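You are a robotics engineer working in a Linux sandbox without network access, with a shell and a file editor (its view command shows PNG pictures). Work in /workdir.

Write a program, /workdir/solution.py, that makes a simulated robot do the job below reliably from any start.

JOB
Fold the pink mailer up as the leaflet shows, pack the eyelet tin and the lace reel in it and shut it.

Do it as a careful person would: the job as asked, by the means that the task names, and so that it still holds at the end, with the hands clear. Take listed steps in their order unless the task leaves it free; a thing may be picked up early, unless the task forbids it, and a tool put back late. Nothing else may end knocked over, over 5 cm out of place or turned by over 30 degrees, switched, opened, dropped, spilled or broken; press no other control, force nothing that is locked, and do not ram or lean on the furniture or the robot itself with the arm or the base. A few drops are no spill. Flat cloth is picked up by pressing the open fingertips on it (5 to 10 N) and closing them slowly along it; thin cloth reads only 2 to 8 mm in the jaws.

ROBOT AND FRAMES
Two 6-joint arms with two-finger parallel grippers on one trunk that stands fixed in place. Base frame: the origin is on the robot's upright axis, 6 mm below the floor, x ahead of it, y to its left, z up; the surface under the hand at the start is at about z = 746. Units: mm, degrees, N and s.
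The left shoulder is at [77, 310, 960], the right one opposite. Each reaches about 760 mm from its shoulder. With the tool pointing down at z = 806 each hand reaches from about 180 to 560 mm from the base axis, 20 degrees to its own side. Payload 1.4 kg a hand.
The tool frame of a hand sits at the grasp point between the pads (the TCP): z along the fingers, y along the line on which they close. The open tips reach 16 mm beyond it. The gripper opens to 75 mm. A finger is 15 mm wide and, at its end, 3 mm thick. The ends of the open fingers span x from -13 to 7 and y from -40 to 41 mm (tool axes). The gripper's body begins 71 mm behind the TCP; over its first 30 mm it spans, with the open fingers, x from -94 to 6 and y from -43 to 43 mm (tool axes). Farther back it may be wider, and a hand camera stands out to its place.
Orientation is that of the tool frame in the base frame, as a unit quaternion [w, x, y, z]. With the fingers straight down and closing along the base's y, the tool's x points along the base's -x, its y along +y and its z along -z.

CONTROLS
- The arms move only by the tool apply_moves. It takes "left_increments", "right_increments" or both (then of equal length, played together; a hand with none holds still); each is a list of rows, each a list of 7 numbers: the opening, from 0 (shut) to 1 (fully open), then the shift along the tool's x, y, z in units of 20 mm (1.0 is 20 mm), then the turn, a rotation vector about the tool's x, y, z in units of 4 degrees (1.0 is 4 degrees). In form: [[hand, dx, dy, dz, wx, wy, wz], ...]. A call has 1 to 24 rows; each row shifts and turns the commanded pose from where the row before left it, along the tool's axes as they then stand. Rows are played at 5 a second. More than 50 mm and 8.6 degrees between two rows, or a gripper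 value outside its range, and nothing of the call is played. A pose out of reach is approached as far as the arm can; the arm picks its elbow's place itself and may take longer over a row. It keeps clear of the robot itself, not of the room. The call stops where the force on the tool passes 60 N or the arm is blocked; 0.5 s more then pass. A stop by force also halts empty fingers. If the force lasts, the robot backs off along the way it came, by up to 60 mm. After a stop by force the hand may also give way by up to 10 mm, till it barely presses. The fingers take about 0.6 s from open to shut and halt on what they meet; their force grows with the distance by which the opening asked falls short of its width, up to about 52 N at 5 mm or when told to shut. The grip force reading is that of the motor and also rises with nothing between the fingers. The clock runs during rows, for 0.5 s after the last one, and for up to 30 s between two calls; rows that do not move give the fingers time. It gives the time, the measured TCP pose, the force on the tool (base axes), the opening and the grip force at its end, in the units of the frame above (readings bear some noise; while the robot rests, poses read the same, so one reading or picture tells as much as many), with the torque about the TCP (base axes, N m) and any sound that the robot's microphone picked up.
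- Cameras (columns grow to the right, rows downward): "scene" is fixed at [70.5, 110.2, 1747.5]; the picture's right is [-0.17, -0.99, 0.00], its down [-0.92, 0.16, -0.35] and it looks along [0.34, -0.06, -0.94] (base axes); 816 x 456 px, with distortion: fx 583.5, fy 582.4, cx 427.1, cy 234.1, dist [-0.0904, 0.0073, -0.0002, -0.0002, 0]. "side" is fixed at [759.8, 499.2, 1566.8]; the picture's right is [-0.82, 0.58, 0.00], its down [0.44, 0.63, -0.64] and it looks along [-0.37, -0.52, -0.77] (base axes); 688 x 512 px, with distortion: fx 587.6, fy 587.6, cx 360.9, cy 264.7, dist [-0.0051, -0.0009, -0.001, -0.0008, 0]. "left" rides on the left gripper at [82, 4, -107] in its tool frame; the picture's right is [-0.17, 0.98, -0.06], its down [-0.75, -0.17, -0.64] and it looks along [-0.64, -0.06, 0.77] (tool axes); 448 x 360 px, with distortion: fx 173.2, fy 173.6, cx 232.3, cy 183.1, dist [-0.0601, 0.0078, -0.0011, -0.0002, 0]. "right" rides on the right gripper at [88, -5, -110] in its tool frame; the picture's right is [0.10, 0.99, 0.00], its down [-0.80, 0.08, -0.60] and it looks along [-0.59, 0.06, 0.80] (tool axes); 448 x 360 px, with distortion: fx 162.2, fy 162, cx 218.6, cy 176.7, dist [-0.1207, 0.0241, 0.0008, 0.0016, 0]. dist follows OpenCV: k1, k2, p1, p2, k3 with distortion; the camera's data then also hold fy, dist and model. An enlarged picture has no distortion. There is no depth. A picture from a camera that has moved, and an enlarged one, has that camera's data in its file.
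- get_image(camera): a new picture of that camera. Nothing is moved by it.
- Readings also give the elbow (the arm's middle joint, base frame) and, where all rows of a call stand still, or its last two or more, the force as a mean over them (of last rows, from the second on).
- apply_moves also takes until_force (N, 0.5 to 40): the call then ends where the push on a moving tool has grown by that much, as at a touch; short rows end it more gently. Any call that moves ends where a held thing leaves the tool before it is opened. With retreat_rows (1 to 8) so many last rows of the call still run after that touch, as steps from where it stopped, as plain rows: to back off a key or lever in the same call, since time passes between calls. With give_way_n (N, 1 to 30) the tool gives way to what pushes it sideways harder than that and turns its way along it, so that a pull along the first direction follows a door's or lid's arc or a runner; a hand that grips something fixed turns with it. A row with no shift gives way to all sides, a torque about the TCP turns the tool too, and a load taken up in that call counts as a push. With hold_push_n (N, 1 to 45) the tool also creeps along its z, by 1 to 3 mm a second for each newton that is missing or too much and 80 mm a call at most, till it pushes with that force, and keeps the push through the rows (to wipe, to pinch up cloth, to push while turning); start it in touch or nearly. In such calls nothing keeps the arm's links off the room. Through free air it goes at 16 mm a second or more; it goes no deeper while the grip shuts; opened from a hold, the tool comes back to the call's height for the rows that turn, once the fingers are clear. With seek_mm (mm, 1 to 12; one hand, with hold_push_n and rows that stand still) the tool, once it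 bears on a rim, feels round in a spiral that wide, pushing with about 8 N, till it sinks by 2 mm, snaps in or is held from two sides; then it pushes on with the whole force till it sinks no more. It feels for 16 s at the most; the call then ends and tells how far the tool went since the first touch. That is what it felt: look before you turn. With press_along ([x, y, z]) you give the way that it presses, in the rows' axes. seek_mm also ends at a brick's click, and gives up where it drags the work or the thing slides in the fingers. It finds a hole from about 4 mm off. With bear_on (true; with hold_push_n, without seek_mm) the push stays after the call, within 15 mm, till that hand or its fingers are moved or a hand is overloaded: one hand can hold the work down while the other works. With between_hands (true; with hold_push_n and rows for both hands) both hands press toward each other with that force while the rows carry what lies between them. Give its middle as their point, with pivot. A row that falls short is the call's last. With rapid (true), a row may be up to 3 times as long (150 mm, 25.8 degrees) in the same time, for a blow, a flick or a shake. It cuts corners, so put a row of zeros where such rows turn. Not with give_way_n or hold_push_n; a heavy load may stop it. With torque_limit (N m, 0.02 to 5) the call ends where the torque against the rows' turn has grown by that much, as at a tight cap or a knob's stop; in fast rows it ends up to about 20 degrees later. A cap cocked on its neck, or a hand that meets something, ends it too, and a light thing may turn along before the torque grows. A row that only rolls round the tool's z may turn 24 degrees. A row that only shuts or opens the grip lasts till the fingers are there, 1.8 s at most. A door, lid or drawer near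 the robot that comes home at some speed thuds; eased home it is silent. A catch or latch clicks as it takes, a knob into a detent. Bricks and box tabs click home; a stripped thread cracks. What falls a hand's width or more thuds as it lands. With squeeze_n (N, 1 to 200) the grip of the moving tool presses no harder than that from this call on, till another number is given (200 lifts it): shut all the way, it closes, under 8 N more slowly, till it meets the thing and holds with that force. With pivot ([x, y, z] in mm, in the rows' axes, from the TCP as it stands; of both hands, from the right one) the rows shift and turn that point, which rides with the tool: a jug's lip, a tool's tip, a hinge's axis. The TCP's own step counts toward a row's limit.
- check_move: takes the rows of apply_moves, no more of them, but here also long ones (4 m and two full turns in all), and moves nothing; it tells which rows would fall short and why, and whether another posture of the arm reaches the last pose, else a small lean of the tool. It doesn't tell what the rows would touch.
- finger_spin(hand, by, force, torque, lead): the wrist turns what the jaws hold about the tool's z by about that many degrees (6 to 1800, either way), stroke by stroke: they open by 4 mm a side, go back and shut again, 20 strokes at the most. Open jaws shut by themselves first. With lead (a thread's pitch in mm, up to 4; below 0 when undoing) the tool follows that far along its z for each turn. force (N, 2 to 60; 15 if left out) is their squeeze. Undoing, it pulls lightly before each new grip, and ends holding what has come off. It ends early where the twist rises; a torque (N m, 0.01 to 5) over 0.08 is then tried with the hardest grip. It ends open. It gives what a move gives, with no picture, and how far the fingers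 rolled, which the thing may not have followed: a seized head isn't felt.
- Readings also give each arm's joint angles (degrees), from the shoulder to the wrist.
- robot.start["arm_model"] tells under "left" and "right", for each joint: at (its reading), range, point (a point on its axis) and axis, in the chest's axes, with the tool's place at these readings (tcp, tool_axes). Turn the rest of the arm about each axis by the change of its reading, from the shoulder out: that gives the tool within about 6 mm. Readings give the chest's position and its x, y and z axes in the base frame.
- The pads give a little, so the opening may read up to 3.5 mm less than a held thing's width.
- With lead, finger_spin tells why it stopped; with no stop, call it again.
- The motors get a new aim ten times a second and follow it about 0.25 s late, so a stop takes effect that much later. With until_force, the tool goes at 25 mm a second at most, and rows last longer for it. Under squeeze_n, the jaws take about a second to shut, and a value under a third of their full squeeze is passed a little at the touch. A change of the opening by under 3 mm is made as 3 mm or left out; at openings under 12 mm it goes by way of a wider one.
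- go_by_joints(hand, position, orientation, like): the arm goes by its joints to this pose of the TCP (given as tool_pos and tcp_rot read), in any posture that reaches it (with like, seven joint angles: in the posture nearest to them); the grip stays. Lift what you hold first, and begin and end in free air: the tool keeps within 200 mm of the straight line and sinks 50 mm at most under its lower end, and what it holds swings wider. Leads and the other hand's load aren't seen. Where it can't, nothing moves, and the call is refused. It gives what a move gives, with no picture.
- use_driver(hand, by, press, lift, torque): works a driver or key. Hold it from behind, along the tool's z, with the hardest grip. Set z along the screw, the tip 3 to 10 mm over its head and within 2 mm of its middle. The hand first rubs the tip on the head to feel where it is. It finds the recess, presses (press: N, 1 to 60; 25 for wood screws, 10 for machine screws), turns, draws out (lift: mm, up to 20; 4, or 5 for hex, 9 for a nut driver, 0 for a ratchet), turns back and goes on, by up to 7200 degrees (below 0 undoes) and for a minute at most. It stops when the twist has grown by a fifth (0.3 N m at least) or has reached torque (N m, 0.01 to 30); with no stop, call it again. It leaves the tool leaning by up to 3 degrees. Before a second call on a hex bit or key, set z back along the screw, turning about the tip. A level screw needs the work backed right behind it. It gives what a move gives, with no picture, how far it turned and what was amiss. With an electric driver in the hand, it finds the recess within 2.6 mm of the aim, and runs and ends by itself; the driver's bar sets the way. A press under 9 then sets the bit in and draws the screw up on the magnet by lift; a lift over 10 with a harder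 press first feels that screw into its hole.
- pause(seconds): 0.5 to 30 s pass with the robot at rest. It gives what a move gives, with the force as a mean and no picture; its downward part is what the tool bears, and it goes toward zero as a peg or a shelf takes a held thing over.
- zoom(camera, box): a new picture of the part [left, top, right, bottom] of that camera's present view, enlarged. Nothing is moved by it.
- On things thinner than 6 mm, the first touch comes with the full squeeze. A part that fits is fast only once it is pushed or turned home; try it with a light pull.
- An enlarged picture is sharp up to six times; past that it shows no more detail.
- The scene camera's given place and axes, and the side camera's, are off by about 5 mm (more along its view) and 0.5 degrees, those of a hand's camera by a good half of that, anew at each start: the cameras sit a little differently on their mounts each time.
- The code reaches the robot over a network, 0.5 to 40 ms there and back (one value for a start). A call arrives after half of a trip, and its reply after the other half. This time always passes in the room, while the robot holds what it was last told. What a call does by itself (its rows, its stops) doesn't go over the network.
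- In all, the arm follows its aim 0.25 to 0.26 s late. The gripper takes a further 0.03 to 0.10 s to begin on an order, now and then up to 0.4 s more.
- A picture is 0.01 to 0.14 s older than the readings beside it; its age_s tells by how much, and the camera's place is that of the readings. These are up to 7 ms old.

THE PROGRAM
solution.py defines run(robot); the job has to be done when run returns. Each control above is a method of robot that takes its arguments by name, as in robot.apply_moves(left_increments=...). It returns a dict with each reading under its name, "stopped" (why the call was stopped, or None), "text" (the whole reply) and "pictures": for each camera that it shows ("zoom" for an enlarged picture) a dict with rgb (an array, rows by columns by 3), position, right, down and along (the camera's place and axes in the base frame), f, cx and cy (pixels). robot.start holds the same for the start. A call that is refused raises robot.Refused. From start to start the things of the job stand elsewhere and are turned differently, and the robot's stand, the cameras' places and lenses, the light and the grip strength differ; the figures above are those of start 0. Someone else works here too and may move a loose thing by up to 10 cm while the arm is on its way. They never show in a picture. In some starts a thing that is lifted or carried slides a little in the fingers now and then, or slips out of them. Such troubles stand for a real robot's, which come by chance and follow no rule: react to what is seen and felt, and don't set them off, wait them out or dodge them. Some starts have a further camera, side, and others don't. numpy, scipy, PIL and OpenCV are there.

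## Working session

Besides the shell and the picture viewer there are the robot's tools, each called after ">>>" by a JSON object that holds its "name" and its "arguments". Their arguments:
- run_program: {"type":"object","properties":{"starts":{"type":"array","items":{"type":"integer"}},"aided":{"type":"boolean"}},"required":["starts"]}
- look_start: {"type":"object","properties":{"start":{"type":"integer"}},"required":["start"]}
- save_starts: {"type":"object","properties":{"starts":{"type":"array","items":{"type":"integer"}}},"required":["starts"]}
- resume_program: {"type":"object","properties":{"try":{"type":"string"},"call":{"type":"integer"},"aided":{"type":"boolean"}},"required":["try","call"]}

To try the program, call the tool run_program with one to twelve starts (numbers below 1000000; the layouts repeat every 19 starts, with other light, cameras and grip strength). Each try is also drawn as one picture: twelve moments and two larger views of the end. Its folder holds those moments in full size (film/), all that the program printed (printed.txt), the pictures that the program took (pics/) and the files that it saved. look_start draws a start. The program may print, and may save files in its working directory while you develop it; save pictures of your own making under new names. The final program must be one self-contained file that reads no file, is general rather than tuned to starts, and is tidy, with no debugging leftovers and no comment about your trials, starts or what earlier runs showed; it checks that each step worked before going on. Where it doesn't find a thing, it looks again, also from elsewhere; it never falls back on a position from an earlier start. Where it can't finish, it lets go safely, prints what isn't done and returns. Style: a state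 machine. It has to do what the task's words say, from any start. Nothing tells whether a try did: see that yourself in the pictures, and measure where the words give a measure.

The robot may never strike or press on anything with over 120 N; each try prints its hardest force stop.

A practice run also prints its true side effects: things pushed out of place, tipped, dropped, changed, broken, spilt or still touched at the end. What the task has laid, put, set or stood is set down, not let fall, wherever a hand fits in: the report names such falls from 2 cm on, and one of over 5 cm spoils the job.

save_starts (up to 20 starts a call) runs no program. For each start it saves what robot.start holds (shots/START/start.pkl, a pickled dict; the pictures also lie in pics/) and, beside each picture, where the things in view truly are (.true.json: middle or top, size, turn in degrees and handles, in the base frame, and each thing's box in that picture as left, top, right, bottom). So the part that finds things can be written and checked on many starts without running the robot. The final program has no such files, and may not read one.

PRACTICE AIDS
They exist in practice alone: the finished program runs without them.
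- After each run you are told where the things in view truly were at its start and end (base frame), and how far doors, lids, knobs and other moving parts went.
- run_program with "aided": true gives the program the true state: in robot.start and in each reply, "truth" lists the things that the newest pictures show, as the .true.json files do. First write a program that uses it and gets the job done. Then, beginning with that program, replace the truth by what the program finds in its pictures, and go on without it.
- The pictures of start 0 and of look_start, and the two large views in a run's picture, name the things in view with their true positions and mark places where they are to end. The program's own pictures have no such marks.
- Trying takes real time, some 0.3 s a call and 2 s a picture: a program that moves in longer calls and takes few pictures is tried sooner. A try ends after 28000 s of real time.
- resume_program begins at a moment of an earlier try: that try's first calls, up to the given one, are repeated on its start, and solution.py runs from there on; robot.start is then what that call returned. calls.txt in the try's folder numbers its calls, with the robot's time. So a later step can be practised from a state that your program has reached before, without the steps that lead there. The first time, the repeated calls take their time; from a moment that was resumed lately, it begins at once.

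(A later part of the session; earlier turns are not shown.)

```bash
cd /workdir && cat src/a_kin.py src/b_card.py src/d_arm.py
```

```text
import contextlib
import re

import cv2
import numpy as np
from scipy.ndimage import gaussian_filter1d
from scipy.optimize import least_squares
from scipy.spatial.transform import Rotation

HANDS = ('left', 'right')
SIGN = {'left': 1, 'right': -1}
OTHER = {'left': 'right', 'right': 'left'}
EX, EY, EZ = np.eye(3)
DOWN = np.diag([-1.0, 1.0, -1.0])


# ---------------------------------------------------------------- geometry

def vec(*values):
    return np.array(values, float)


def unit(v):
    v = np.asarray(v, float)
    return v / (np.linalg.norm(v, axis=-1, keepdims=True) + 1e-12)


def turn(degrees):
    """Rotation matrix of a rotation vector given in degrees."""
    return cv2.Rodrigues(np.radians(np.asarray(degrees, float)))[0]


def turn_of(matrix):
    return np.degrees(Rotation.from_matrix(matrix).as_rotvec())


def frame(rotation=np.eye(3), origin=(0, 0, 0)):
    pose = np.eye(4)
    pose[:3, :3] = rotation
    pose[:3, 3] = origin
    return pose


def inverse(pose):
    return frame(pose[:3, :3].T, -pose[:3, :3].T @ pose[:3, 3])


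def apply(pose, points):
    return np.asarray(points, float) @ pose[:3, :3].T + pose[:3, 3]


def about(point, degrees):
    """The motion that turns by a rotation vector about a point."""
    rotation = turn(degrees)
    return frame(rotation, point - rotation @ point)


# ---------------------------------------------------------------- arm kinematics

WRIST = vec(-44, 0, -166.3)
JOINT_LOW = vec(-148, -88, 2, -88, 2, -118)
JOINT_HIGH = vec(173, 118, 175, 88, 178, 118)
JOINT_HOME = vec(0, 0, 90, 0, 90, 0)


def chain(hand, q):
    """Tool pose, joint places and joint axes at the joint angles q."""
    s = SIGN[hand]
    links = [vec(60, 300 * s, 960), vec(20, 0, 0), vec(0, 0, 264), vec(245, 0, 60), vec(74, 0, 0), vec(0, 0, 0)]
    local_axes = [-s * EZ, EY, EY, EY, s * EZ, -s * EX]
    place, rotation, places, axes = np.zeros(3), np.eye(3), [], []
    for link, axis, angle in zip(links, local_axes, q - JOINT_HOME):
        place = place + rotation @ link
        places.append(place)
        axes.append(rotation @ axis)
        rotation = rotation @ turn(axis * angle)
    rotation = rotation @ np.column_stack([-EZ, EY, EX])
    return frame(rotation, place - rotation @ WRIST), np.array(places), np.array(axes)


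def joints_for(hand, pose):
    """Joint angles for a tool pose, and how many degrees they stay inside their limits."""
    s = SIGN[hand]
    wrist = apply(pose, WRIST) - vec(60, 300 * s, 960)
    heading = np.degrees(np.arctan2(wrist[1], wrist[0]))
    tool = turn(-heading * EZ) @ pose[:3, :3]
    pitch = np.arctan2(-tool[2, 2], tool[0, 2])
    swing = np.degrees(np.arcsin(np.clip(tool[1, 2], -1, 1)))
    rest = turn(-swing * EZ) @ turn(-np.degrees(pitch) * EY) @ tool
    roll = np.degrees(np.arctan2(rest[2, 1], rest[1, 1]))
    out = np.hypot(wrist[0], wrist[1]) - 20 - 74 * np.cos(pitch)
    up = wrist[2] + 74 * np.sin(pitch)
    upper, fore, span = 264.0, np.hypot(245, 60), np.hypot(out, up)
    bend = np.arccos(np.clip((span ** 2 - upper ** 2 - fore ** 2) / (2 * upper * fore), -1, 1))
    shoulder = np.degrees(np.arctan2(out, up) - np.arctan2(fore * np.sin(bend), upper + fore * np.cos(bend)))
    elbow = np.degrees(bend + np.arctan2(60, 245))
    q = vec(-s * heading, shoulder, elbow, np.degrees(pitch) - shoulder - elbow + 90, 90 + s * swing, -s * roll)
    return q, min(np.min(q - JOINT_LOW), np.min(JOINT_HIGH - q), (upper + fore - 8 - span) / 2)


CHEST_FRONT, CHEST_TOP = 150, 835
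HAND_BALLS = np.array([(0, 0, 10, 7), (-10, 0, -10, 17), (-22, 0, -35, 28), (-44, 0, -112, 30), (-44, 0, -140, 30),
                       (85, 0, -115, 21), (50, 0, -125, 12), (15, 0, -125, 12)]
                      + [(x, y, -72, 26) for x in (-14, -72) for y in (-21, 21)], float)


def arm_balls(hand, q):
    """Middles and radii of balls that cover the hand, the wrist motors and the forearm."""
    pose, places, axes = chain(hand, q)
    out = SIGN[hand] * axes[4]
    arm = [places[4], places[4] + 40 * out, places[4] + 75 * out, places[3],
           *(places[3] + k * (places[2] - places[3]) for k in (0.2, 0.4, 0.6))]
    return np.vstack([apply(pose, HAND_BALLS[:, :3]), arm]), np.r_[HAND_BALLS[:, 3], 36, 38, 38, 42, 32, 32, 32]


def chest_gap(balls):
    middles, radii = balls
    beyond = middles[:, [0, 2]] - (CHEST_FRONT, CHEST_TOP)
    plate = np.linalg.norm(np.maximum(beyond, 0), axis=1) + np.minimum(beyond.max(1), 0)
    post = np.hypot(middles[:, 0] - 60, abs(middles[:, 1]) - 300) - 50 + np.maximum(middles[:, 2] - 1000, 0)
    return (np.minimum(plate, post) - radii).min()


def arm_gap(one, other):
    return (np.linalg.norm(one[0][:, None] - other[0], axis=2) - one[1][:, None] - other[1]).min()


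# ---------------------------------------------------------------- the mailer

# The mailer's frame: the origin in the middle of its base, x toward the lid, y to the left.
CARD = 3.0


def both_sides(half):
    return half + [(x, -y) for x, y in reversed(half)]


def mailer_panels():
    """For each panel its parent, a point of its crease, the way it runs from there, and its flat outline."""
    notch = [(-110.5 + 11 * np.sin(a), 11 * np.cos(a)) for a in np.radians([0, 35, 70])]
    panels = {
        'base': (None, (0, 0), (1, 0), both_sides([(-49, 78.2), (49, 78.2)])),
        'front': ('base', (-49, 0), (-1, 0), both_sides([(-49, 75), (-110.5, 75)] + notch)),
        'back': ('base', (49, 0), (1, 0), both_sides([(49, 75), (110, 75)])),
        'lid': ('back', (110, 0), (1, 0), both_sides([(110, 67), (205.5, 67)])),
        'flap': ('lid', (205.5, 0), (1, 0),
                 both_sides([(205.5, 62.5), (240, 62.5), (247.8, 61), (254.5, 56.5), (259, 49.8), (260.5, 42)])),
    }
    for side, s in SIGN.items():
        ear = [(52.5, 75), (52.5, 116), (56, 120), (92.5, 120), (107.5, 94.5), (108, 75)]
        wing = [(112, 67), (113.5, 76), (121, 92), (134, 106), (153, 119.5), (181.5, 119.5), (198.5, 67)]
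        for name, parent, crease, outline in [
            ('front ear', 'front', 75, [(-x, y) for x, y in ear]),
            ('back ear', 'back', 75, ear),
            ('wing', 'lid', 67, wing),
            ('outer', 'base', 78.2, [(-50.5, 78.2), (-50.5, 139.2), (50.5, 139.2), (50.5, 78.2)]),
            ('top', side + ' outer', 139.2, [(-46.5, 139.2), (-46.2, 146.2), (46.2, 146.2), (46.5, 139.2)]),
            ('inner', side + ' top', 146.2, [(-46.2, 146.2), (-43.5, 205.5), (43.5, 205.5), (46.2, 146.2)]),
        ]:
            panels[f'{side} {name}'] = (parent, (0, s * crease), (0, s), [(x, s * y) for x, y in outline])
    return {name: (parent, vec(*point, 0), vec(*way, 0), np.array([vec(x, y, 0) for x, y in outline]))
            for name, (parent, point, way, outline) in panels.items()}


PANELS = mailer_panels()


def panel_poses(angles):
    """The motion of each panel from the flat blank at these crease angles."""
    poses = {None: np.eye(4)}
    for name, (parent, point, way, _) in PANELS.items():
        angle = angles.get(name, 0)
        poses[name] = poses[parent] @ about(point, angle * vec(way[1], -way[0], 0)) if angle else poses[parent]
    return poses


def rim_of(outline, step=3):
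    """Points along an outline and their outward normals."""
    points, normals = [], []
    following = np.roll(outline, -1, 0)
    sense = np.sign(np.cross(outline, following)[:, 2].sum())
    for a, b in zip(outline, following):
        for distance in np.arange(2, np.linalg.norm(b - a) - 1.9, step):
            points.append(a + distance * unit(b - a))
            normals.append(sense * np.cross(unit(b - a), EZ))
    return np.array(points), np.array(normals)


RIMS = {name: rim_of(outline) for name, (*_, outline) in PANELS.items()}


# ---------------------------------------------------------------- moving the arms

TIP = vec(0, 0, 16)
NO_FORCE = vec(0, 0, 0)
STIFFNESS = vec(80, 80, 80, 10, 10, 10)
FRICTION = vec(0.23, 0.23, 0.23, 0.42, 0.45, 0.38)
DROOP = vec(0, 0.015, 0.015, 0, 0, 0)
LINK_MASSES = (1.4, 0.9, 0.46, 0.4, 0.7)


class Trouble(Exception):
    """A step can't go on as planned."""


def reading(reply, hand):
    w, x, y, z = reply[hand + '_tcp_rot']
    return frame(Rotation.from_quat([x, y, z, w]).as_matrix(), reply[hand + '_tool_pos'])


def blend(first, last, share, point=TIP):
    """A pose between two others, with the given point of the tool on a straight line."""
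    rotation = first[:3, :3] @ turn(share * turn_of(first[:3, :3].T @ last[:3, :3]))
    return frame(rotation, (1 - share) * apply(first, point) + share * apply(last, point) - rotation @ point)


def rows_between(first, last, millimetres, degrees):
    step = inverse(first) @ last
    return int(np.ceil(max(np.linalg.norm(step[:3, 3]) / millimetres, np.linalg.norm(turn_of(step[:3, :3])) / degrees)))


def joint_torques(places, axes, point, force):
    return (np.cross(point - places, force) * axes).sum(1) / 1000


def weight_torques(hand, q):
    pose, places, axes = chain(hand, q)
    middles = [*(places[1:4] + places[2:5]) / 2, places[4], apply(pose, (-44, 0, -90))]
    return sum(joint_torques(places, axes, middle, -9.81 * mass * EZ) * (np.arange(6) <= link)
               for link, (middle, mass) in enumerate(zip(middles, LINK_MASSES), 1))


def error_causes(hand, q, lag=np.zeros(6)):
    """What parts the true joint angles from their readings: offset, sag, play under weight, play when driven."""
    weight = weight_torques(hand, q)
    return np.array([np.ones(6), weight, np.tanh(weight / 0.05), np.tanh(lag / 0.1)])


class Arm:
    """One arm, its calibration and the moves that are queued for it."""

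    def __init__(self, hand, start):
        self.hand, self.sign = hand, SIGN[hand]
        self.errors, self.stand = np.zeros((4, 6)), np.eye(4)
        self.read = self.commanded = self.aim = self.goal = reading(start, hand)
        self.mount = inverse(self.read) @ camera_pose(start['pictures'][hand])
        self.width = self.grip = min(start[hand + '_gripper_width'], 75)
        self.q, self.lead = joints_for(hand, self.read)[0], np.zeros(6)
        self.work, self.point, self.force = np.eye(4), TIP, NO_FORCE
        self.queue = []

    def joints(self):
        """The joint readings and the causes of their errors."""
        q = joints_for(self.hand, self.read)[0]
        return q, error_causes(self.hand, q, joints_for(self.hand, self.commanded)[0] - q)

    def pose(self):
        q, causes = self.joints()
        return self.stand @ chain(self.hand, q + (self.errors * causes).sum(0))[0]

    def place(self):
        """Where the tool's working point is, in the frame of the work."""
        return apply(inverse(self.work) @ self.pose(), self.point)

    def joints_at(self, pose):
        return joints_for(self.hand, inverse(self.stand) @ pose)

    def can(self, place, rotation, point=TIP):
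        """Whether the arm can take a pose in the frame of the work."""
        q, room = self.joints_at(self.work @ frame(rotation, place - rotation @ point))
        return room > 2 and chest_gap(arm_balls(self.hand, q)) > 36

    def joints_near(self, pose):
        """Joint angles for a pose; at the end of its reach the hand leans a little toward the shoulder."""
        tip = apply(pose, self.point)
        axis = unit(np.cross(tip - (60, 300 * self.sign, 0), EZ))
        for lean in np.arange(0, 12, 0.5):
            q, room = self.joints_at(about(tip, lean * axis) @ pose)
            if room > 0:
                return q
        raise Trouble(f'the {self.hand} arm does not reach')

    def to(self, place=None, rotation=None, point=None, grip=None, force=NO_FORCE, pace=25, swing=7, rows=1):
        """Queues a straight move of the working point in the frame of the work, pushing with a force at its end."""
        self.point = self.point if point is None else vec(*point)
        self.grip = self.grip if grip is None else grip
        now = inverse(self.work) @ self.goal
        place = apply(now, self.point) if place is None else vec(*place)
        rotation = now[:3, :3] if rotation is None else rotation
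        first, last = self.goal, self.work @ frame(rotation, place - rotation @ self.point)
        before, after = self.force, self.work[:3, :3] @ vec(*force)
        count = max(rows, rows_between(first, last, pace, swing))
        for share in np.arange(1, count + 1) / count:
            self.add(blend(first, last, share, self.point), before + share * (after - before))

    def by(self, shift, **how):
        self.to(apply(inverse(self.work) @ self.goal, self.point) + shift, **how)

    def add(self, goal, force):
        """Queues the command under which the soft joints come to a pose and push with a force there."""
        q = self.joints_near(goal)
        causes = error_causes(self.hand, q)
        q = q - (self.errors * causes).sum(0)
        friction = FRICTION + 0.055 * abs(causes[1])
        self.lead = np.clip(self.lead + 8 * (q - self.q), -friction, friction)
        pose, places, axes = chain(self.hand, q)
        push = np.degrees(joint_torques(places, axes, apply(pose, self.point), force) / STIFFNESS)
        aim = q + self.lead + push - DROOP * causes[1]
        if chest_gap(arm_balls(self.hand, aim)) < 20:
            raise Trouble(f'the {self.hand} hand would come too near the chest')
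        self.goal, self.force, self.q = goal, force, q
        self.queue.append((chain(self.hand, aim)[0], self.grip, q))

    def row(self, aim, grip):
        step = inverse(self.commanded) @ aim
        self.commanded = aim
        return [float(np.clip(grip / 75, 0, 1)), *step[:3, 3] / 20, *turn_of(step[:3, :3]) / 4]


class Body:
    """Both arms and the calls that move them."""

    def __init__(self, robot):
        self.robot = robot
        self.arms = {hand: Arm(hand, robot.start) for hand in HANDS}
        self.left, self.right = self.arms.values()
        self.news = ''

    def take(self, reply):
        self.news += reply['text']
        for hand, arm in self.arms.items():
            arm.read, arm.width = reading(reply, hand), reply[hand + '_gripper_width']

    def pause(self, seconds):
        self.take(self.robot.pause(seconds=seconds))

    def check_apart(self):
        paths = [[q for *_, q in arm.queue] or [arm.q] for arm in self.arms.values()]
        for row in range(max(map(len, paths))):
            if arm_gap(*(arm_balls(hand, path[min(row, len(path) - 1)]) for hand, path in zip(HANDS, paths))) < 2:
                raise Trouble('the arms would meet')

    def play(self, **options):
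        """Plays the queued moves of both arms together, and goes on where card only slipped in the fingers."""
        self.check_apart()
        self.news = ''
        while self.left.queue or self.right.queue:
            moving = [arm for arm in self.arms.values() if arm.queue]
            rows, steps = {arm.hand: [] for arm in moving}, []
            for step in range(max(len(arm.queue) for arm in moving)):
                targets = [(arm, arm.commanded, *arm.queue[min(step, len(arm.queue) - 1)][:2]) for arm in moving]
                count = max(1, *(rows_between(first, last, 45, 8.4) for _, first, last, _ in targets))
                if len(steps) + count > 24:
                    break
                steps += [step] * count
                for arm, first, last, grip in targets:
                    rows[arm.hand] += [arm.row(blend(first, last, (k + 1) / count), grip) for k in range(count)]
            reply = self.robot.apply_moves(**{hand + '_increments': rows[hand] for hand in rows}, **options)
            self.take(reply)
            stop = re.search(r'row (\d+)', reply['stopped'] or '')
            played = steps[min(int(stop[1]), len(steps)) - 1 if stop else -1] + 1
            for arm in moving:
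                arm.aim, arm.queue = arm.queue[:played][-1][0], arm.queue[played:]
            if reply['stopped']:
                options = {}
                for arm in self.arms.values():
                    arm.commanded, arm.queue = arm.read, arm.queue or [(arm.aim, arm.grip, arm.q)]
                if 'left the tool' not in reply['stopped']:
                    raise Trouble(reply['stopped'])
            elif 'out of reach' in reply['text']:
                self.find_commanded()
                raise Trouble('an arm fell short of its aim')

    def find_commanded(self):
        """Makes the poses where the hands are the commanded ones."""
        for hand, arm in self.arms.items():
            x, y, z, w = Rotation.from_matrix(arm.read[:3, :3]).as_quat()
            arm.commanded = arm.read
            with contextlib.suppress(self.robot.Refused):
                self.take(self.robot.go_by_joints(hand=hand, position=arm.read[:3, 3].tolist(), orientation=[w, x, y, z]))

    def forget_moves(self):
        for arm in self.arms.values():
            arm.queue, arm.goal, arm.force, arm.q = [], arm.pose(), NO_FORCE, arm.joints()[0]


def sin(degrees):
    return np.sin(np.radians(degrees))


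def cos(degrees):
    return np.cos(np.radians(degrees))


def across(arm, back=0, out=0):
    """The jaws close along y, the camera is toward the robot; the hand leans back and out to its own side."""
    return turn(-arm.sign * out * EX) @ turn(-back * EY) @ DOWN


def along(arm, out=0, back=0):
    """The jaws close along x, the camera is on the outside; the hand leans out to its own side and back."""
    return turn(-back * EY) @ turn(-arm.sign * out * EX) @ turn(-arm.sign * 90 * EZ) @ DOWN
```

```bash
cd /workdir && cat src/c_see.py src/e_cal.py src/g_job.py src/z_run.py
```

```text
# ---------------------------------------------------------------- pictures

TABLE_HEIGHT = 746


def camera_pose(picture):
    """The camera's pose in the base frame, as the robot tells it."""
    u, _, v = np.linalg.svd(np.column_stack([picture['right'], picture['down'], picture['along']]))
    return frame(u @ v, picture['position'])


def nudge(values):
    return frame(turn(values[:3]), values[3:])


def sample(image, pixels):
    """The image's values at an array of pixels; 0 outside it."""
    grid = np.clip(pixels, -1e4, 1e4).astype('f4').reshape(len(pixels), -1, 2)
    return cv2.remap(image, grid, None, cv2.INTER_LINEAR).reshape(pixels.shape[:-1] + image.shape[2:])


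class View:
    """A picture and the pose of its camera."""

    def __init__(self, picture, pose):
        self.pose = pose
        self.rgb = cv2.GaussianBlur(picture['rgb'].astype('f4'), (0, 0), 0.7)
        self.size = vec(*self.rgb.shape[1::-1])
        self.focal = vec(picture['f'], picture.get('fy', picture['f']))
        self.centre = vec(picture['cx'], picture['cy'])
        self.distortion = picture.get('dist')
        red, green, blue = cv2.split(self.rgb)
        self.pink = red - green + 1.2 * np.minimum(blue - green, 0)

    def pixels(self, points, pose=None):
        """Where points show; those that the lens doesn't take in land far outside the picture."""
        local = apply(inverse(self.pose if pose is None else pose), points)
        flat = local[..., :2] / np.maximum(local[..., 2:], 5)
        if self.distortion is not None:
            k1, k2, p1, p2, k3 = self.distortion
            x, y = flat[..., 0], flat[..., 1]
            r = np.minimum(x * x + y * y, 2.5)
            gain = np.where(r < 2.5, 1 + k1 * r + k2 * r ** 2 + k3 * r ** 3, 3)
            flat = np.stack([x * gain + 2 * p1 * x * y + p2 * (r + 2 * x * x),
                             y * gain + 2 * p2 * x * y + p1 * (r + 2 * y * y)], -1)
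        return self.centre + self.focal * flat

    def holds(self, pixels):
        return ((pixels > 1) & (pixels < self.size - 2)).all(-1)

    def box_round(self, points):
        pixels = self.pixels(points)
        return np.r_[np.maximum(pixels.min(0), 0), np.minimum(pixels.max(0), self.size)].tolist()


class Plan:
    """A grid over a level plane: rows run along x and columns along y."""

    def __init__(self, low, high, step):
        self.low, self.step = vec(*low), step
        self.xy = np.stack(np.meshgrid(*(np.arange(a, b, step) for a, b in zip(low, high)), indexing='ij'), -1)

    def pixels(self, view, height):
        return view.pixels(np.dstack([self.xy, np.full(self.xy.shape[:2], height)]))

    def cells(self, points):
        return ((np.asarray(points)[..., :2] - self.low) / self.step)[..., ::-1]

    def mask(self, outlines):
        mask = np.zeros(self.xy.shape[:2], 'u1')
        for outline in outlines:
            cv2.fillPoly(mask, [np.round(self.cells(outline) * 16).astype('i4')], 1, shift=4)
        return mask


def disc(radius):
    return cv2.getStructuringElement(cv2.MORPH_ELLIPSE, (2 * int(radius) + 1,) * 2)


def find_flat_blank(view, middle, height):
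    """The pose of the flat blank on a level plane, to some millimetres, and how well it matches."""
    plan, patch = Plan(middle - 620, middle + 620, 4), Plan((-292, -292), (293, 293), 4)
    pink = np.clip(sample(view.pink, plan.pixels(view, height)), 0, 50)
    best = (0, None)
    for yaw in range(-180, 180, 3):
        inside = patch.mask([outline @ turn(yaw * EZ).T for *_, outline in PANELS.values()])
        ring = cv2.dilate(inside, disc(6)) - inside
        match = cv2.matchTemplate(pink, (inside / inside.sum() - ring / ring.sum()).astype('f4'), cv2.TM_CCORR)
        _, score, _, (column, row) = cv2.minMaxLoc(match)
        if score > best[0]:
            best = (score, frame(turn(yaw * EZ), (*plan.xy[row, column] + 292, height)))
    return best[::-1]


def blank_rim():
    """Points on the upper rim of the flat blank that have bare table beside them, and their outward normals."""
    plan = Plan((-130, -230), (280, 230), 0.5)
    card = plan.mask([outline for *_, outline in PANELS.values()])
    points, normals = np.vstack([RIMS[name][0] for name in PANELS]), np.vstack([RIMS[name][1] for name in PANELS])
    free = sample(card, plan.cells(points[:, None] + normals[:, None] * vec(3, 6, 9)[:, None])).max(1) == 0
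    free &= (abs(points[:, 1]) < 204) | (abs(points[:, 0]) > 12)
    return points[free] + CARD / 2 * EZ, normals[free]


BLANK_RIM = blank_rim()


def rim_contrast(view, pose):
    points, normals = BLANK_RIM
    pixels = view.pixels(points[::3, None] + normals[::3, None] * vec(-7, 7)[:, None], pose)
    pink = np.clip(sample(view.pink, pixels), 0, 45)
    return (pink[:, 0] - pink[:, 1]) @ view.holds(pixels).all(1)


def sight_flat_blank(view, reaches):
    """Corrects the camera's pose by the flat blank's rim. Tells whether the rim was found."""
    points, normals = BLANK_RIM
    for reach in reaches:
        pixels = view.pixels(points)
        along = unit(view.pixels(points + np.cross(normals, EZ)) - pixels)
        across = along[:, ::-1] * (-1, 1)
        across *= np.sign(((view.pixels(points + normals) - pixels) * across).sum(1))[:, None]
        steps = np.arange(-reach - 3, reach + 3.1, 0.25)
        lines = pixels[:, None] + across[:, None] * steps[:, None]
        pink, light = sample(view.pink, lines), sample(view.rgb, lines).mean(-1)
        peak = gaussian_filter1d(pink, 2, order=1)[:, 12:-12].argmin(1)
        rows = np.arange(len(peak))
        good = view.holds(lines).all(1) & (pink[rows, peak] - pink[rows, peak + 24] > 16)
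        good &= light[rows, peak + 24] > 0.4 * light[rows, peak]
        if good.sum() < 80:
            return False
        found = lines[rows, peak + 12][good]
        fit = least_squares(lambda x: ((view.pixels(points[good], view.pose @ nudge(x)) - found) * across[good]).sum(1),
                            np.zeros(6), loss='cauchy', f_scale=max(0.4, reach / 6), max_nfev=30)
        view.pose = view.pose @ nudge(fit.x)
    return np.mean(abs(fit.fun) < 1) > 0.7


# ---------------------------------------------------------------- calibration on the flat blank

# Rows: joint offsets, sag, play under weight, play when driven, the arm's stand, the camera's mount.
ERROR_MEANS = np.array([[0] * 6, [0, 0.045, 0.03, 0.3, 0.2, 0], [0] * 6, [-0.15, -0.03, 0, -0.03, -0.04, -0.04],
                        [0] * 6, [0] * 6])
ERROR_SPREADS = np.array([[3] * 6, [0.05, 0.05, 0.05, 0.3, 0.3, 0.3], [0.1, 0.1, 0.1, 0.2, 0.2, 0.2], [0.1] * 6,
                          [0.7, 0.7, 1, 12, 12, 12], [0.3, 0.3, 0.3, 3, 3, 3]])

# Hand postures and fingertip places (x, y to the hand's side, z) from which a hand's camera sights the blank.
SIGHTINGS = [
    (across, 0, 50, (30, 200, 120)), (across, 30, 25, (70, 130, 90)), (across, 45, 0, (50, 70, 100)),
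    (across, 20, -15, (0, 40, 70)), (across, 0, 0, (50, 120, 60)), (across, 5, 10, (-10, 170, 70)),
    (along, 45, 0, (0, 110, 70)), (along, 35, 25, (80, 40, 90)), (along, 30, -10, (-20, 10, 60)),
    (along, 0, 0, (-50, 30, 70)), (along, 10, 35, (40, 70, 100)),
]


def sight_from_afar(view):
    """Finds the flat blank in a view whose direction is off by several degrees."""
    turns = [view.pose @ frame(turn((x, y, z))) for x in range(-12, 13, 3) for y in range(-12, 13, 3) for z in (-4, 0, 4)]
    view.pose = max(turns, key=lambda pose: rim_contrast(view, pose))
    return sight_flat_blank(view, (14, 8, 5, 3, 2))


def fit_arm(arm, blank, mount, sightings):
    """Fits the arm's errors to camera poses that were sighted on the blank. Gives the misses in millimetres."""
    def model(x):
        x = ERROR_MEANS + x.reshape(6, 6) * ERROR_SPREADS
        return x[:4], blank @ nudge(x[4]) @ inverse(blank), mount @ nudge(x[5])

    def misses(x):
        errors, stand, camera = model(x)
        steps = [inverse(stand @ chain(arm.hand, q + (errors * causes).sum(0))[0]) @ blank @ seen @ inverse(camera)
                 for q, causes, seen in sightings]
        return np.array([np.r_[step[:3, 3], 3 * turn_of(step[:3, :3])] for step in steps])

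    fit = least_squares(lambda x: np.r_[misses(x).ravel(), x / 2], np.zeros(36), loss='soft_l1', max_nfev=25)
    arm.errors, arm.stand, arm.mount = model(fit.x)
    return np.linalg.norm(misses(fit.x)[:, :3], axis=1)


def park(body, *arms):
    for arm in arms:
        arm.work = np.eye(4)
        arm.to((230, 430 * arm.sign, 930), DOWN, TIP, pace=40, swing=8)
    body.play()


def sighting_poses(arm, blank):
    """The sighting poses that this arm can take, each brought toward the middle of its reach as far as needed."""
    for posture, first, second, (x, y, z) in SIGHTINGS:
        rotation, place = posture(arm, first, second), apply(blank, (x, y * arm.sign, z))
        for share in np.arange(0, 1, 0.1):
            tip = place + share * (vec(370, 130 * arm.sign, place[2]) - place)
            q, room = arm.joints_at(frame(rotation, tip - rotation @ TIP))
            if room > 6 and chest_gap(arm_balls(arm.hand, q)) > 45:
                yield tip, rotation
                break


def calibrate_arm(body, arm, blank):
    shots = []
    for tip, rotation in list(sighting_poses(arm, blank)):
        arm.to(tip, rotation, TIP, grip=0, pace=40, swing=8)
        arm.to()
        body.play()
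        picture = body.robot.get_image(camera=arm.hand)['pictures'][arm.hand]
        mount = inverse(arm.read) @ camera_pose(picture)
        shots.append((*arm.joints(), View(picture, inverse(blank) @ arm.pose() @ arm.mount)))
    park(body, arm)
    sightings = [(q, causes, view.pose) for q, causes, view in shots if sight_from_afar(view)]
    if len(sightings) < 6 or np.median(fit_arm(arm, blank, mount, sightings)) > 1.5:
        raise Trouble(f'the {arm.hand} camera does not find the blank where it lay')
    body.forget_moves()


# ---------------------------------------------------------------- what the job knows

BLANK_BOX = np.array([(x, y, 0) for x in (-135, 285) for y in (-230, 230)], float)


class Job:
    """The robot, and what it knows of the mailer and the table."""

    def __init__(self, robot):
        self.robot, self.body = robot, Body(robot)
        self.left, self.right = self.body.left, self.body.right
        self.scene_fix = np.eye(4)
        self.overview = self.mailer = None
        self.angles = dict.fromkeys(PANELS, 0.0)

    def other(self, arm):
        return self.body.arms[OTHER[arm.hand]]

    def set_mailer(self, pose):
        self.mailer = self.left.work = self.right.work = pose

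    def scene(self, points=None):
        """A new view of the scene camera, enlarged round the points if some are given."""
        if points is None:
            picture = self.robot.get_image(camera='scene')['pictures']['scene']
        else:
            picture = self.robot.zoom(camera='scene', box=self.overview.box_round(points))['pictures']['zoom']
        return View(picture, self.scene_fix @ camera_pose(picture))

    def hand_view(self, arm):
        return View(self.robot.get_image(camera=arm.hand)['pictures'][arm.hand], arm.pose() @ arm.mount)

    def stand_back(self, *arms):
        """Queues the way to where a hand is clear of the mailer and its camera watches it."""
        x, y, z = self.mailer[:3, 3]
        for arm in arms:
            arm.work = frame(origin=(np.clip(x, 300, 400), np.clip(y, -80, 80), z))
            arm.to((30, 230 * arm.sign, 130), across(arm, 0, 50), TIP, pace=40, swing=8)
            arm.work = self.mailer

    def look(self):
        self.stand_back(self.left, self.right)
        self.body.play()


def survey(job):
    """Finds the flat blank, and calibrates the scene camera and both arms on it."""
    park(job.body, job.left, job.right)
    job.overview = job.scene()
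    rough, score = find_flat_blank(job.overview, vec(400, 0), TABLE_HEIGHT)
    view = job.scene(apply(rough, BLANK_BOX))
    told, view.pose = view.pose, inverse(rough) @ view.pose
    if score < 12 or not sight_flat_blank(view, (16, 8, 5, 3, 2)):
        raise Trouble('the flat mailer is not in sight')
    seen = told @ inverse(view.pose)
    blank = frame(turn(turn_of(seen[:3, :3]) * EZ), seen[:3, 3])
    fix = blank @ inverse(seen)
    job.scene_fix, job.overview.pose = fix @ job.scene_fix, fix @ job.overview.pose
    for arm in (job.left, job.right):
        calibrate_arm(job.body, arm, blank)
    job.set_mailer(blank)


STEPS = [
    ('survey', survey),
    ('left back ear', lambda job: fold_back_ear(job, job.left)),
    ('right back ear', lambda job: fold_back_ear(job, job.right)),
    ('back 1', raise_back_wall),
    ('back 2', raise_back_wall),
    ('slide', lambda job: slide(job, job.left, frame(origin=(340, np.clip(job.mailer[1, 3], -40, 20), job.mailer[2, 3])))),
    ('lift front', raise_front_wall),
    ('front', fold_front_wall),
    ('right front ear', lambda job: fold_front_ear(job, job.right)),
    ('left front ear', lambda job: fold_front_ear(job, job.left)),
    ('lift right', lambda job: lift_side_wall(job, job.right)),
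    ('lift left', lambda job: lift_side_wall(job, job.left)),
    ('hold back+', hold_back_wall),
    ('lock left+', lock_left_wall),
]
```

```bash
cd /workdir && cat src/h_fold.py
```

```text
# ---------------------------------------------------------------- folding the tray

CORNER = vec(6.5, 0, 16)
PINCH = vec(0, 0, 8)
SETTING_TIME = 6


def press_down(arm, x, y, grip, rotation=None):
    """Queues holding the card on the table with both fingertips."""
    arm.to((x, y, 110), along(arm, 38) if rotation is None else rotation, CORNER, grip, pace=40)
    arm.to((x, y, 10))
    arm.to((x, y, CARD / 2), force=-EZ, pace=3)
    arm.to(force=-14 * EZ, rows=3)


def let_up(arm):
    arm.to(rows=3)
    arm.by(10 * EZ, pace=5)
    arm.by(100 * EZ)


def pinch(body, arm, place, squeeze=18):
    """Shuts the fingers on one layer of card."""
    arm.to(place, grip=0, rows=7)
    body.play(squeeze_n=squeeze)
    if arm.width > 4:
        body.pause(1)
    if not 0.8 < arm.width < 5:
        raise Trouble(f'the {arm.hand} fingers missed the card')


class Hinge:
    """A flat panel that turns about a crease: a point of the crease, the way the panel runs and its length."""

    def __init__(self, point, way, length):
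        self.point, self.way, self.length = vec(*point, 0), vec(*way, 0), length
        self.axis = np.cross(self.way, EZ)

    def turned(self, angle, out, up=0):
        return turn(angle * self.axis) @ (out * self.way + up * EZ)

    def place(self, angle, out, up=0):
        return self.point + self.turned(angle, out, up)

    def angle_of(self, place):
        return np.degrees(np.arctan2(place[2] + 1, (place - self.point) @ self.way))

    def pad(self, rotation, height=0):
        """The point on the shut fingers that faces the panel's edge, at a height over their tips."""
        x, y, _ = -self.way @ rotation
        return 6.5 if max(x, -rotation[2, 0]) > 0.1 else 0.7, np.sign(y) * (3 + 0.135 * height), 16 - height


def lift_edge(body, arm, hinge, rotation, top, push=5, roll=0.6):
    """Presses a fingertip against a flat panel's cut edge and lifts the panel by friction to an angle."""
    length, way = hinge.length, hinge.way
    arm.to(hinge.place(0, length + 8, 90), rotation, hinge.pad(rotation), 0, pace=40)
    arm.to(hinge.place(0, length + 8, 5))
    body.play()
    arm.to(hinge.place(0, length + 5, -2.5), force=-EZ, pace=2)
    arm.to(hinge.place(0, length + 4, -2.5), force=-6 * EZ)
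    body.play()
    for out, inward, down in ((3, 0, 2.5), (-1, 2, 2.5), (-2, push + 2, 3), (-2, push + 2, 5), (-2, push, 3)):
        arm.to(hinge.place(0, length + out, -3), force=-inward * way - down * EZ, pace=2)
    body.play()
    reached = aim = 0
    lift = push / 4
    for _ in range(8):
        for aim in np.linspace(aim, min(reached + 18, top + 3), 4)[1:]:
            arm.to(hinge.place(aim, length - 2, -1.5), turn(roll * min(aim, 55) * hinge.axis) @ rotation,
                   force=hinge.turned(aim, -push, lift), pace=9, swing=5)
        body.play()
        reached = hinge.angle_of(arm.place())
        lift += 0.1 * (aim - reached)
        if reached > top - 3:
            break
    for out in (0, 3, 12):
        arm.to(hinge.place(min(reached, top + 5), length + out))
    arm.by(hinge.turned(top, 8), rotation=rotation)


def push_over(body, arm, hinge, rotation, rest, leans, push, end=174):
    """Lays a panel that stands a little open over flat, and holds it there till its crease has set."""
    def leaning(angle):
        return turn(-np.interp(angle, (90, 150), leans) * hinge.axis) @ rotation

    length, way = hinge.length, hinge.way
    height = min(length * sin(rest) - 2, 12)
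    edge = hinge.place(rest, length, -1.5)
    arm.to(edge + 12 * way + 10 * EZ, leaning(0), hinge.pad(rotation, height), 0)
    arm.to(edge + 10 * way)
    body.play()
    arm.to(edge + 3 * way, pace=3)
    arm.to(edge, force=-2 * way, pace=3)
    arm.to(force=-push * way)
    body.play()
    for angle in np.arange(rest + 5, 91, 7):
        inward = np.interp(angle, (50, 80), (push, 0))
        arm.to(hinge.place(angle, length - 1, -1.5), force=hinge.turned(angle, -inward, 1.5), pace=12)
    for angle in (*range(100, end - 1, 9), end, end):
        arm.to(hinge.place(angle, length - height, -1.5), leaning(angle), hinge.pad(rotation),
               force=hinge.turned(angle, 0, angle / 30), pace=12)
    body.play()
    body.pause(SETTING_TIME)
    for angle in np.linspace(end - 14, 0.43 * end, 7):
        arm.to(hinge.place(angle, length - height, -1.5), leaning(angle), pace=15)
    arm.by(60 * EZ)


def fold_back_ear(job, arm):
    holder, s = job.other(arm), arm.sign
    hinge = Hinge((75, 75 * s), (0, s), 45)
    press_down(holder, 0, -50 * s, 45)
    job.body.play()
    lift_edge(job.body, arm, hinge, turn(20 * s * EZ) @ across(arm), 42, 5, 0.5)
    push_over(job.body, arm, hinge, across(arm), 15, (12, 0), 4)
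    job.stand_back(arm)
    job.body.play()
    let_up(holder)
    job.angles[arm.hand + ' back ear'] = 102


def on_back_ear(arm, angle):
    return vec(49, 75 * arm.sign, 0) + turn(-angle * EY) @ vec(39, 0, 29)


def swing_back_wall(job, arm, back, end):
    """Pinches the standing back ear and turns the back wall up by it. The hand keeps its hold."""
    start = job.angles['back']
    beside = on_back_ear(arm, start) - 4 * arm.sign * EY
    arm.to(beside + turn(-back * EY) @ vec(-15, 0, 70), across(arm, back), PINCH, 30, pace=40)
    arm.to(beside + turn(-back * EY) @ vec(0, 0, 30))
    arm.to(beside, pace=10)
    job.body.play()
    pinch(job.body, arm, on_back_ear(arm, start))
    for angle in np.linspace(start, end, int((end - start) / 5) + 2):
        arm.to(on_back_ear(arm, angle), across(arm, back + angle - start), force=turn(-angle * EY) @ vec(-0.6, 0, 0.8))
    job.body.play()
    job.angles['back'] = end


def leave_pinch(arm, grip=24):
    arm.to(grip=grip, rows=3)
    arm.by(-45 * arm.goal[:3, 2] @ arm.work[:3, :3])
    arm.by(40 * EZ)


def raise_back_wall(job):
    arm, start = job.right, job.angles['back']
    back, end = start - 38, start
    while back < 45 and not arm.can(on_back_ear(arm, start) + 30 * EZ, across(arm, back), PINCH):
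        back += 2
    while end < 89 and back + end - start < 52 and arm.can(on_back_ear(arm, end), across(arm, back + end - start), PINCH):
        end += 2
    press_down(job.left, -25, 35, 36)
    job.body.play()
    swing_back_wall(job, job.right, back, end)
    job.body.pause(SETTING_TIME)
    leave_pinch(job.right)
    job.stand_back(job.right)
    job.body.play()
    let_up(job.left)
    job.angles['back'] = 0.58 * end


def slide(job, arm, target):
    """Slides the mailer over the table under two fingertips."""
    press_down(arm, -32, 10 * arm.sign, 66)
    job.body.play()
    way = unit(target[:3, 3] - job.mailer[:3, 3])
    arm.work = target
    arm.to((-32, 10 * arm.sign, CARD / 2), along(arm, 38), force=4 * way @ target[:3, :3] - 12 * EZ, pace=6, swing=2)
    job.body.play()
    arm.to(arm.place(), force=-8 * EZ)
    let_up(arm)
    job.set_mailer(target)


def tip_on_lid(job, arm):
    """Presses the back wall flat, so that the base rocks up off the table."""
    hinge, start = Hinge((49, 15 * arm.sign), (1, 0), 61), job.angles['back']
    arm.to(hinge.place(start, 50, 12) + 60 * EZ, along(arm, 38), CORNER + 16 * arm.sign * EY, 29, pace=40)
    arm.to(hinge.place(start, 50, 12))
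    for angle in np.linspace(start, 0, 9):
        arm.to(hinge.place(angle, 50, CARD / 2), pace=6)
    arm.to(force=-10 * EZ, rows=2)


def raise_front_wall(job):
    """Takes the front wall in the air, and keeps it up while the base comes down again."""
    body, arm, holder = job.body, job.right, job.left

    def hold(base, wall, out=42):
        return vec(49 - 98 * cos(base) - out * cos(wall), 36 * arm.sign, 98 * sin(base) + out * sin(wall))

    tip_on_lid(job, holder)
    body.play()
    start, steep = job.angles['back'], 60
    rotation = along(arm, 35, 90 - steep)
    arm.to(hold(start, start) + 55 * vec(-cos(steep), 0, sin(steep)), rotation, PINCH, 60, pace=40)
    arm.to(hold(start, start), pace=15)
    body.play(squeeze_n=200)
    for angle in np.linspace(start, steep, 5):
        arm.to(hold(angle, angle), grip=np.interp(angle, (start, steep), (60, 20)))
    pinch(body, arm, None, 22)
    let_up(holder)
    job.stand_back(holder)
    body.play()
    for share in np.linspace(0, 1, 12):
        wall = steep + share * (95 - steep)
        arm.to(hold(steep * (1 - share), wall), along(arm, 35, 90 - wall), force=-3 * share * EZ)
    body.play()
    job.set_mailer(frame(origin=(380, -20, job.mailer[2, 3])))
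    arm.to(hold(0, 95), along(arm, 35, -5), pace=8, swing=2)
    body.play()
    arm.to(hold(0, 78), along(arm, 35, 12))
    leave_pinch(arm, 50)
    job.angles['front'] = 55


def fold_front_wall(job):
    arm, holder = job.right, job.left
    press_down(holder, 22, 5, 30, along(holder, 38, -8))
    holder.to(force=(-2, 0, -15))
    job.body.play()
    arm.to((-100, -30, 100), along(arm, 35), CORNER, 0, pace=40)
    push_over(job.body, arm, Hinge((-49, -30), (-1, 0), 61.5), along(arm, 35), job.angles['front'], (0, 28), 1.5, 150)
    job.stand_back(arm)
    job.body.play()
    let_up(holder)
    job.angles['front'] = 100


def hold_front_wall(job, arm):
    """Holds the mailer down by its front wall, and that upright."""
    hinge = Hinge((-49, 48 * arm.sign), (-1, 0), 61.5)
    above = hinge.place(job.angles['front'], 110)
    arm.to(above, along(arm, 36), TIP, 46, pace=40)
    arm.to(hinge.place(job.angles['front'], 45) - 8 * arm.sign * EY - 4 * EZ, pace=15)
    job.body.play()
    arm.to(hinge.place(91, 41) - 8 * arm.sign * EY, along(arm, 36, -1))
    pinch(job.body, arm, None)
    arm.to(force=-8 * EZ, rows=2)
    job.body.play()
    job.angles['front'] = 91


def sweep_flat(body, arm, crease, way, side, radius, rotation):
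    """Sweeps a flap of an upright panel round with one finger, and pinches it flat on the panel till it has set."""
    grip = min(74, radius + 24)
    finger = (0, np.sign(rotation[:, 1] @ side) * (grip / 2 + 1.5), 16)

    def behind(angle):
        clear = 1.5 + 3 * abs(cos(angle)) + 9 * abs(sin(angle))
        return crease + radius * (cos(angle) * way + sin(angle) * side) + clear * (sin(angle) * way - cos(angle) * side)

    arm.to(behind(-22) + 75 * EZ, rotation, finger, grip, pace=40)
    arm.to(behind(-22), pace=15)
    body.play(squeeze_n=200)
    for angle in range(0, 151, 15):
        arm.to(behind(angle), pace=10)
        if angle in (45, 90):
            body.play()
    body.play()
    flat = crease - (radius + 2) * way
    for width in range(int(grip) - 10, 14, -10):
        arm.to(flat + (min((behind(150) - crease) @ side, width - 3) - width / 2) * side, point=TIP, grip=width)
    arm.to(flat + 1.5 * side, grip=0, rows=4)
    body.play(squeeze_n=8)
    body.pause(SETTING_TIME)
    arm.to(flat + 7 * side, grip=22, rows=2)
    arm.to(flat, grip=grip, rows=2)
    for angle in range(135, 59, -15):
        arm.to(behind(angle), point=finger, pace=15)
    arm.by(75 * EZ)


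def fold_front_ear(job, arm):
    holder, s = job.other(arm), arm.sign
    hold_front_wall(job, holder)
    sweep_flat(job.body, arm, vec(-49, 75 * s, 18), s * EY, EX, 33, along(arm, 35))
    job.stand_back(arm)
    job.body.play()
    leave_pinch(holder)
    job.angles[arm.hand + ' front ear'] = 102


def lift_side_wall(job, arm):
    holder, s = job.other(arm), arm.sign
    hold_front_wall(job, holder)
    lift_edge(job.body, arm, Hinge((-22, 142.7 * s), (0, s), 62.8), across(arm), 68, 6)
    arm.by(50 * EZ)
    job.stand_back(arm)
    job.body.play()
    leave_pinch(holder)
    job.angles.update({arm.hand + ' top': 7, arm.hand + ' inner': 17})


def on_inner_wall(arm, x, outer, rolled, out, under=1.5):
    """A place under the inner wall, with the outer wall at one angle and the two creases of the roll at another."""
    angles = {arm.hand + ' outer': outer, arm.hand + ' top': rolled, arm.hand + ' inner': rolled}
    return apply(panel_poses(angles)[arm.hand + ' inner'], (x, arm.sign * (146.2 + out), -under))


def roll_side_wall(job, arm):
    body, s, x, back = job.body, arm.sign, -12, 25
    edge = apply(panel_poses(job.angles)[arm.hand + ' inner'], (x, 205.5 * s, -1.5))
    arm.to(edge + (0, 14 * s, 60), across(arm), (0.7, -41.6 * s, 4), 74, pace=40)
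    arm.to(edge + 12 * s * EY, pace=15)
    body.play(squeeze_n=200)
    arm.to(edge + 5 * s * EY, pace=3)
    arm.to(edge, force=-3 * s * EY, pace=2)
    body.play()
    for outer, rolled, inward, up in ((3, 12, 3, 1), (10, 20, 3, 1), (20, 27, 2, 0.5), (32, 31, 1, 0)):
        arm.to(on_inner_wall(arm, x, outer, rolled, 58), force=(0, -s * inward, up), pace=9)
    body.play()
    for outer, rolled, out in ((45, 33, 48), (58, 37, 46), (70, 41, 40), (80, 45, 30), (88, 50, 25)):
        arm.to(on_inner_wall(arm, x, outer, rolled, out, 2.5), across(arm, back, 15), (3, -39 * s, 16),
               force=(0, -0.5 * s, -0.5), pace=9, swing=5)
    body.play()
    for rolled, grip, lean, out in ((57, 58, 14, 25), (63, 50, 12, 28), (69, 40, 10, 31), (75, 30, 8, 34)):
        arm.to(on_inner_wall(arm, x, 90, rolled, out, 2.5), across(arm, back, lean), (3, -s * (grip / 2 + 1), 16), grip,
               force=-2 * EZ, pace=4)
        body.play()
    for grip in (22, 16):
        arm.to((x, s * (79.7 - grip / 2), 22), across(arm, back, grip / 4), (3, 0, 16), grip, pace=3)
        body.play()
    arm.to((x, 74.8 * s, 22), across(arm, back, 1), grip=0, rows=6)
    body.play(squeeze_n=10)
    for force in (6, 12, 18):
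        arm.to((x, 74.8 * s, 22 - force / 3), force=-force * EZ, rows=2)
        body.play()
    arm.to(rows=2)
    job.angles.update({arm.hand + ' outer': 90, arm.hand + ' top': 90, arm.hand + ' inner': 90})


def hold_back_wall(job):
    swing_back_wall(job, job.right, job.angles['back'] - 37, 87)


def lock_left_wall(job):
    roll_side_wall(job, job.left)
    leave_pinch(job.left, 40)
    job.body.play()
```

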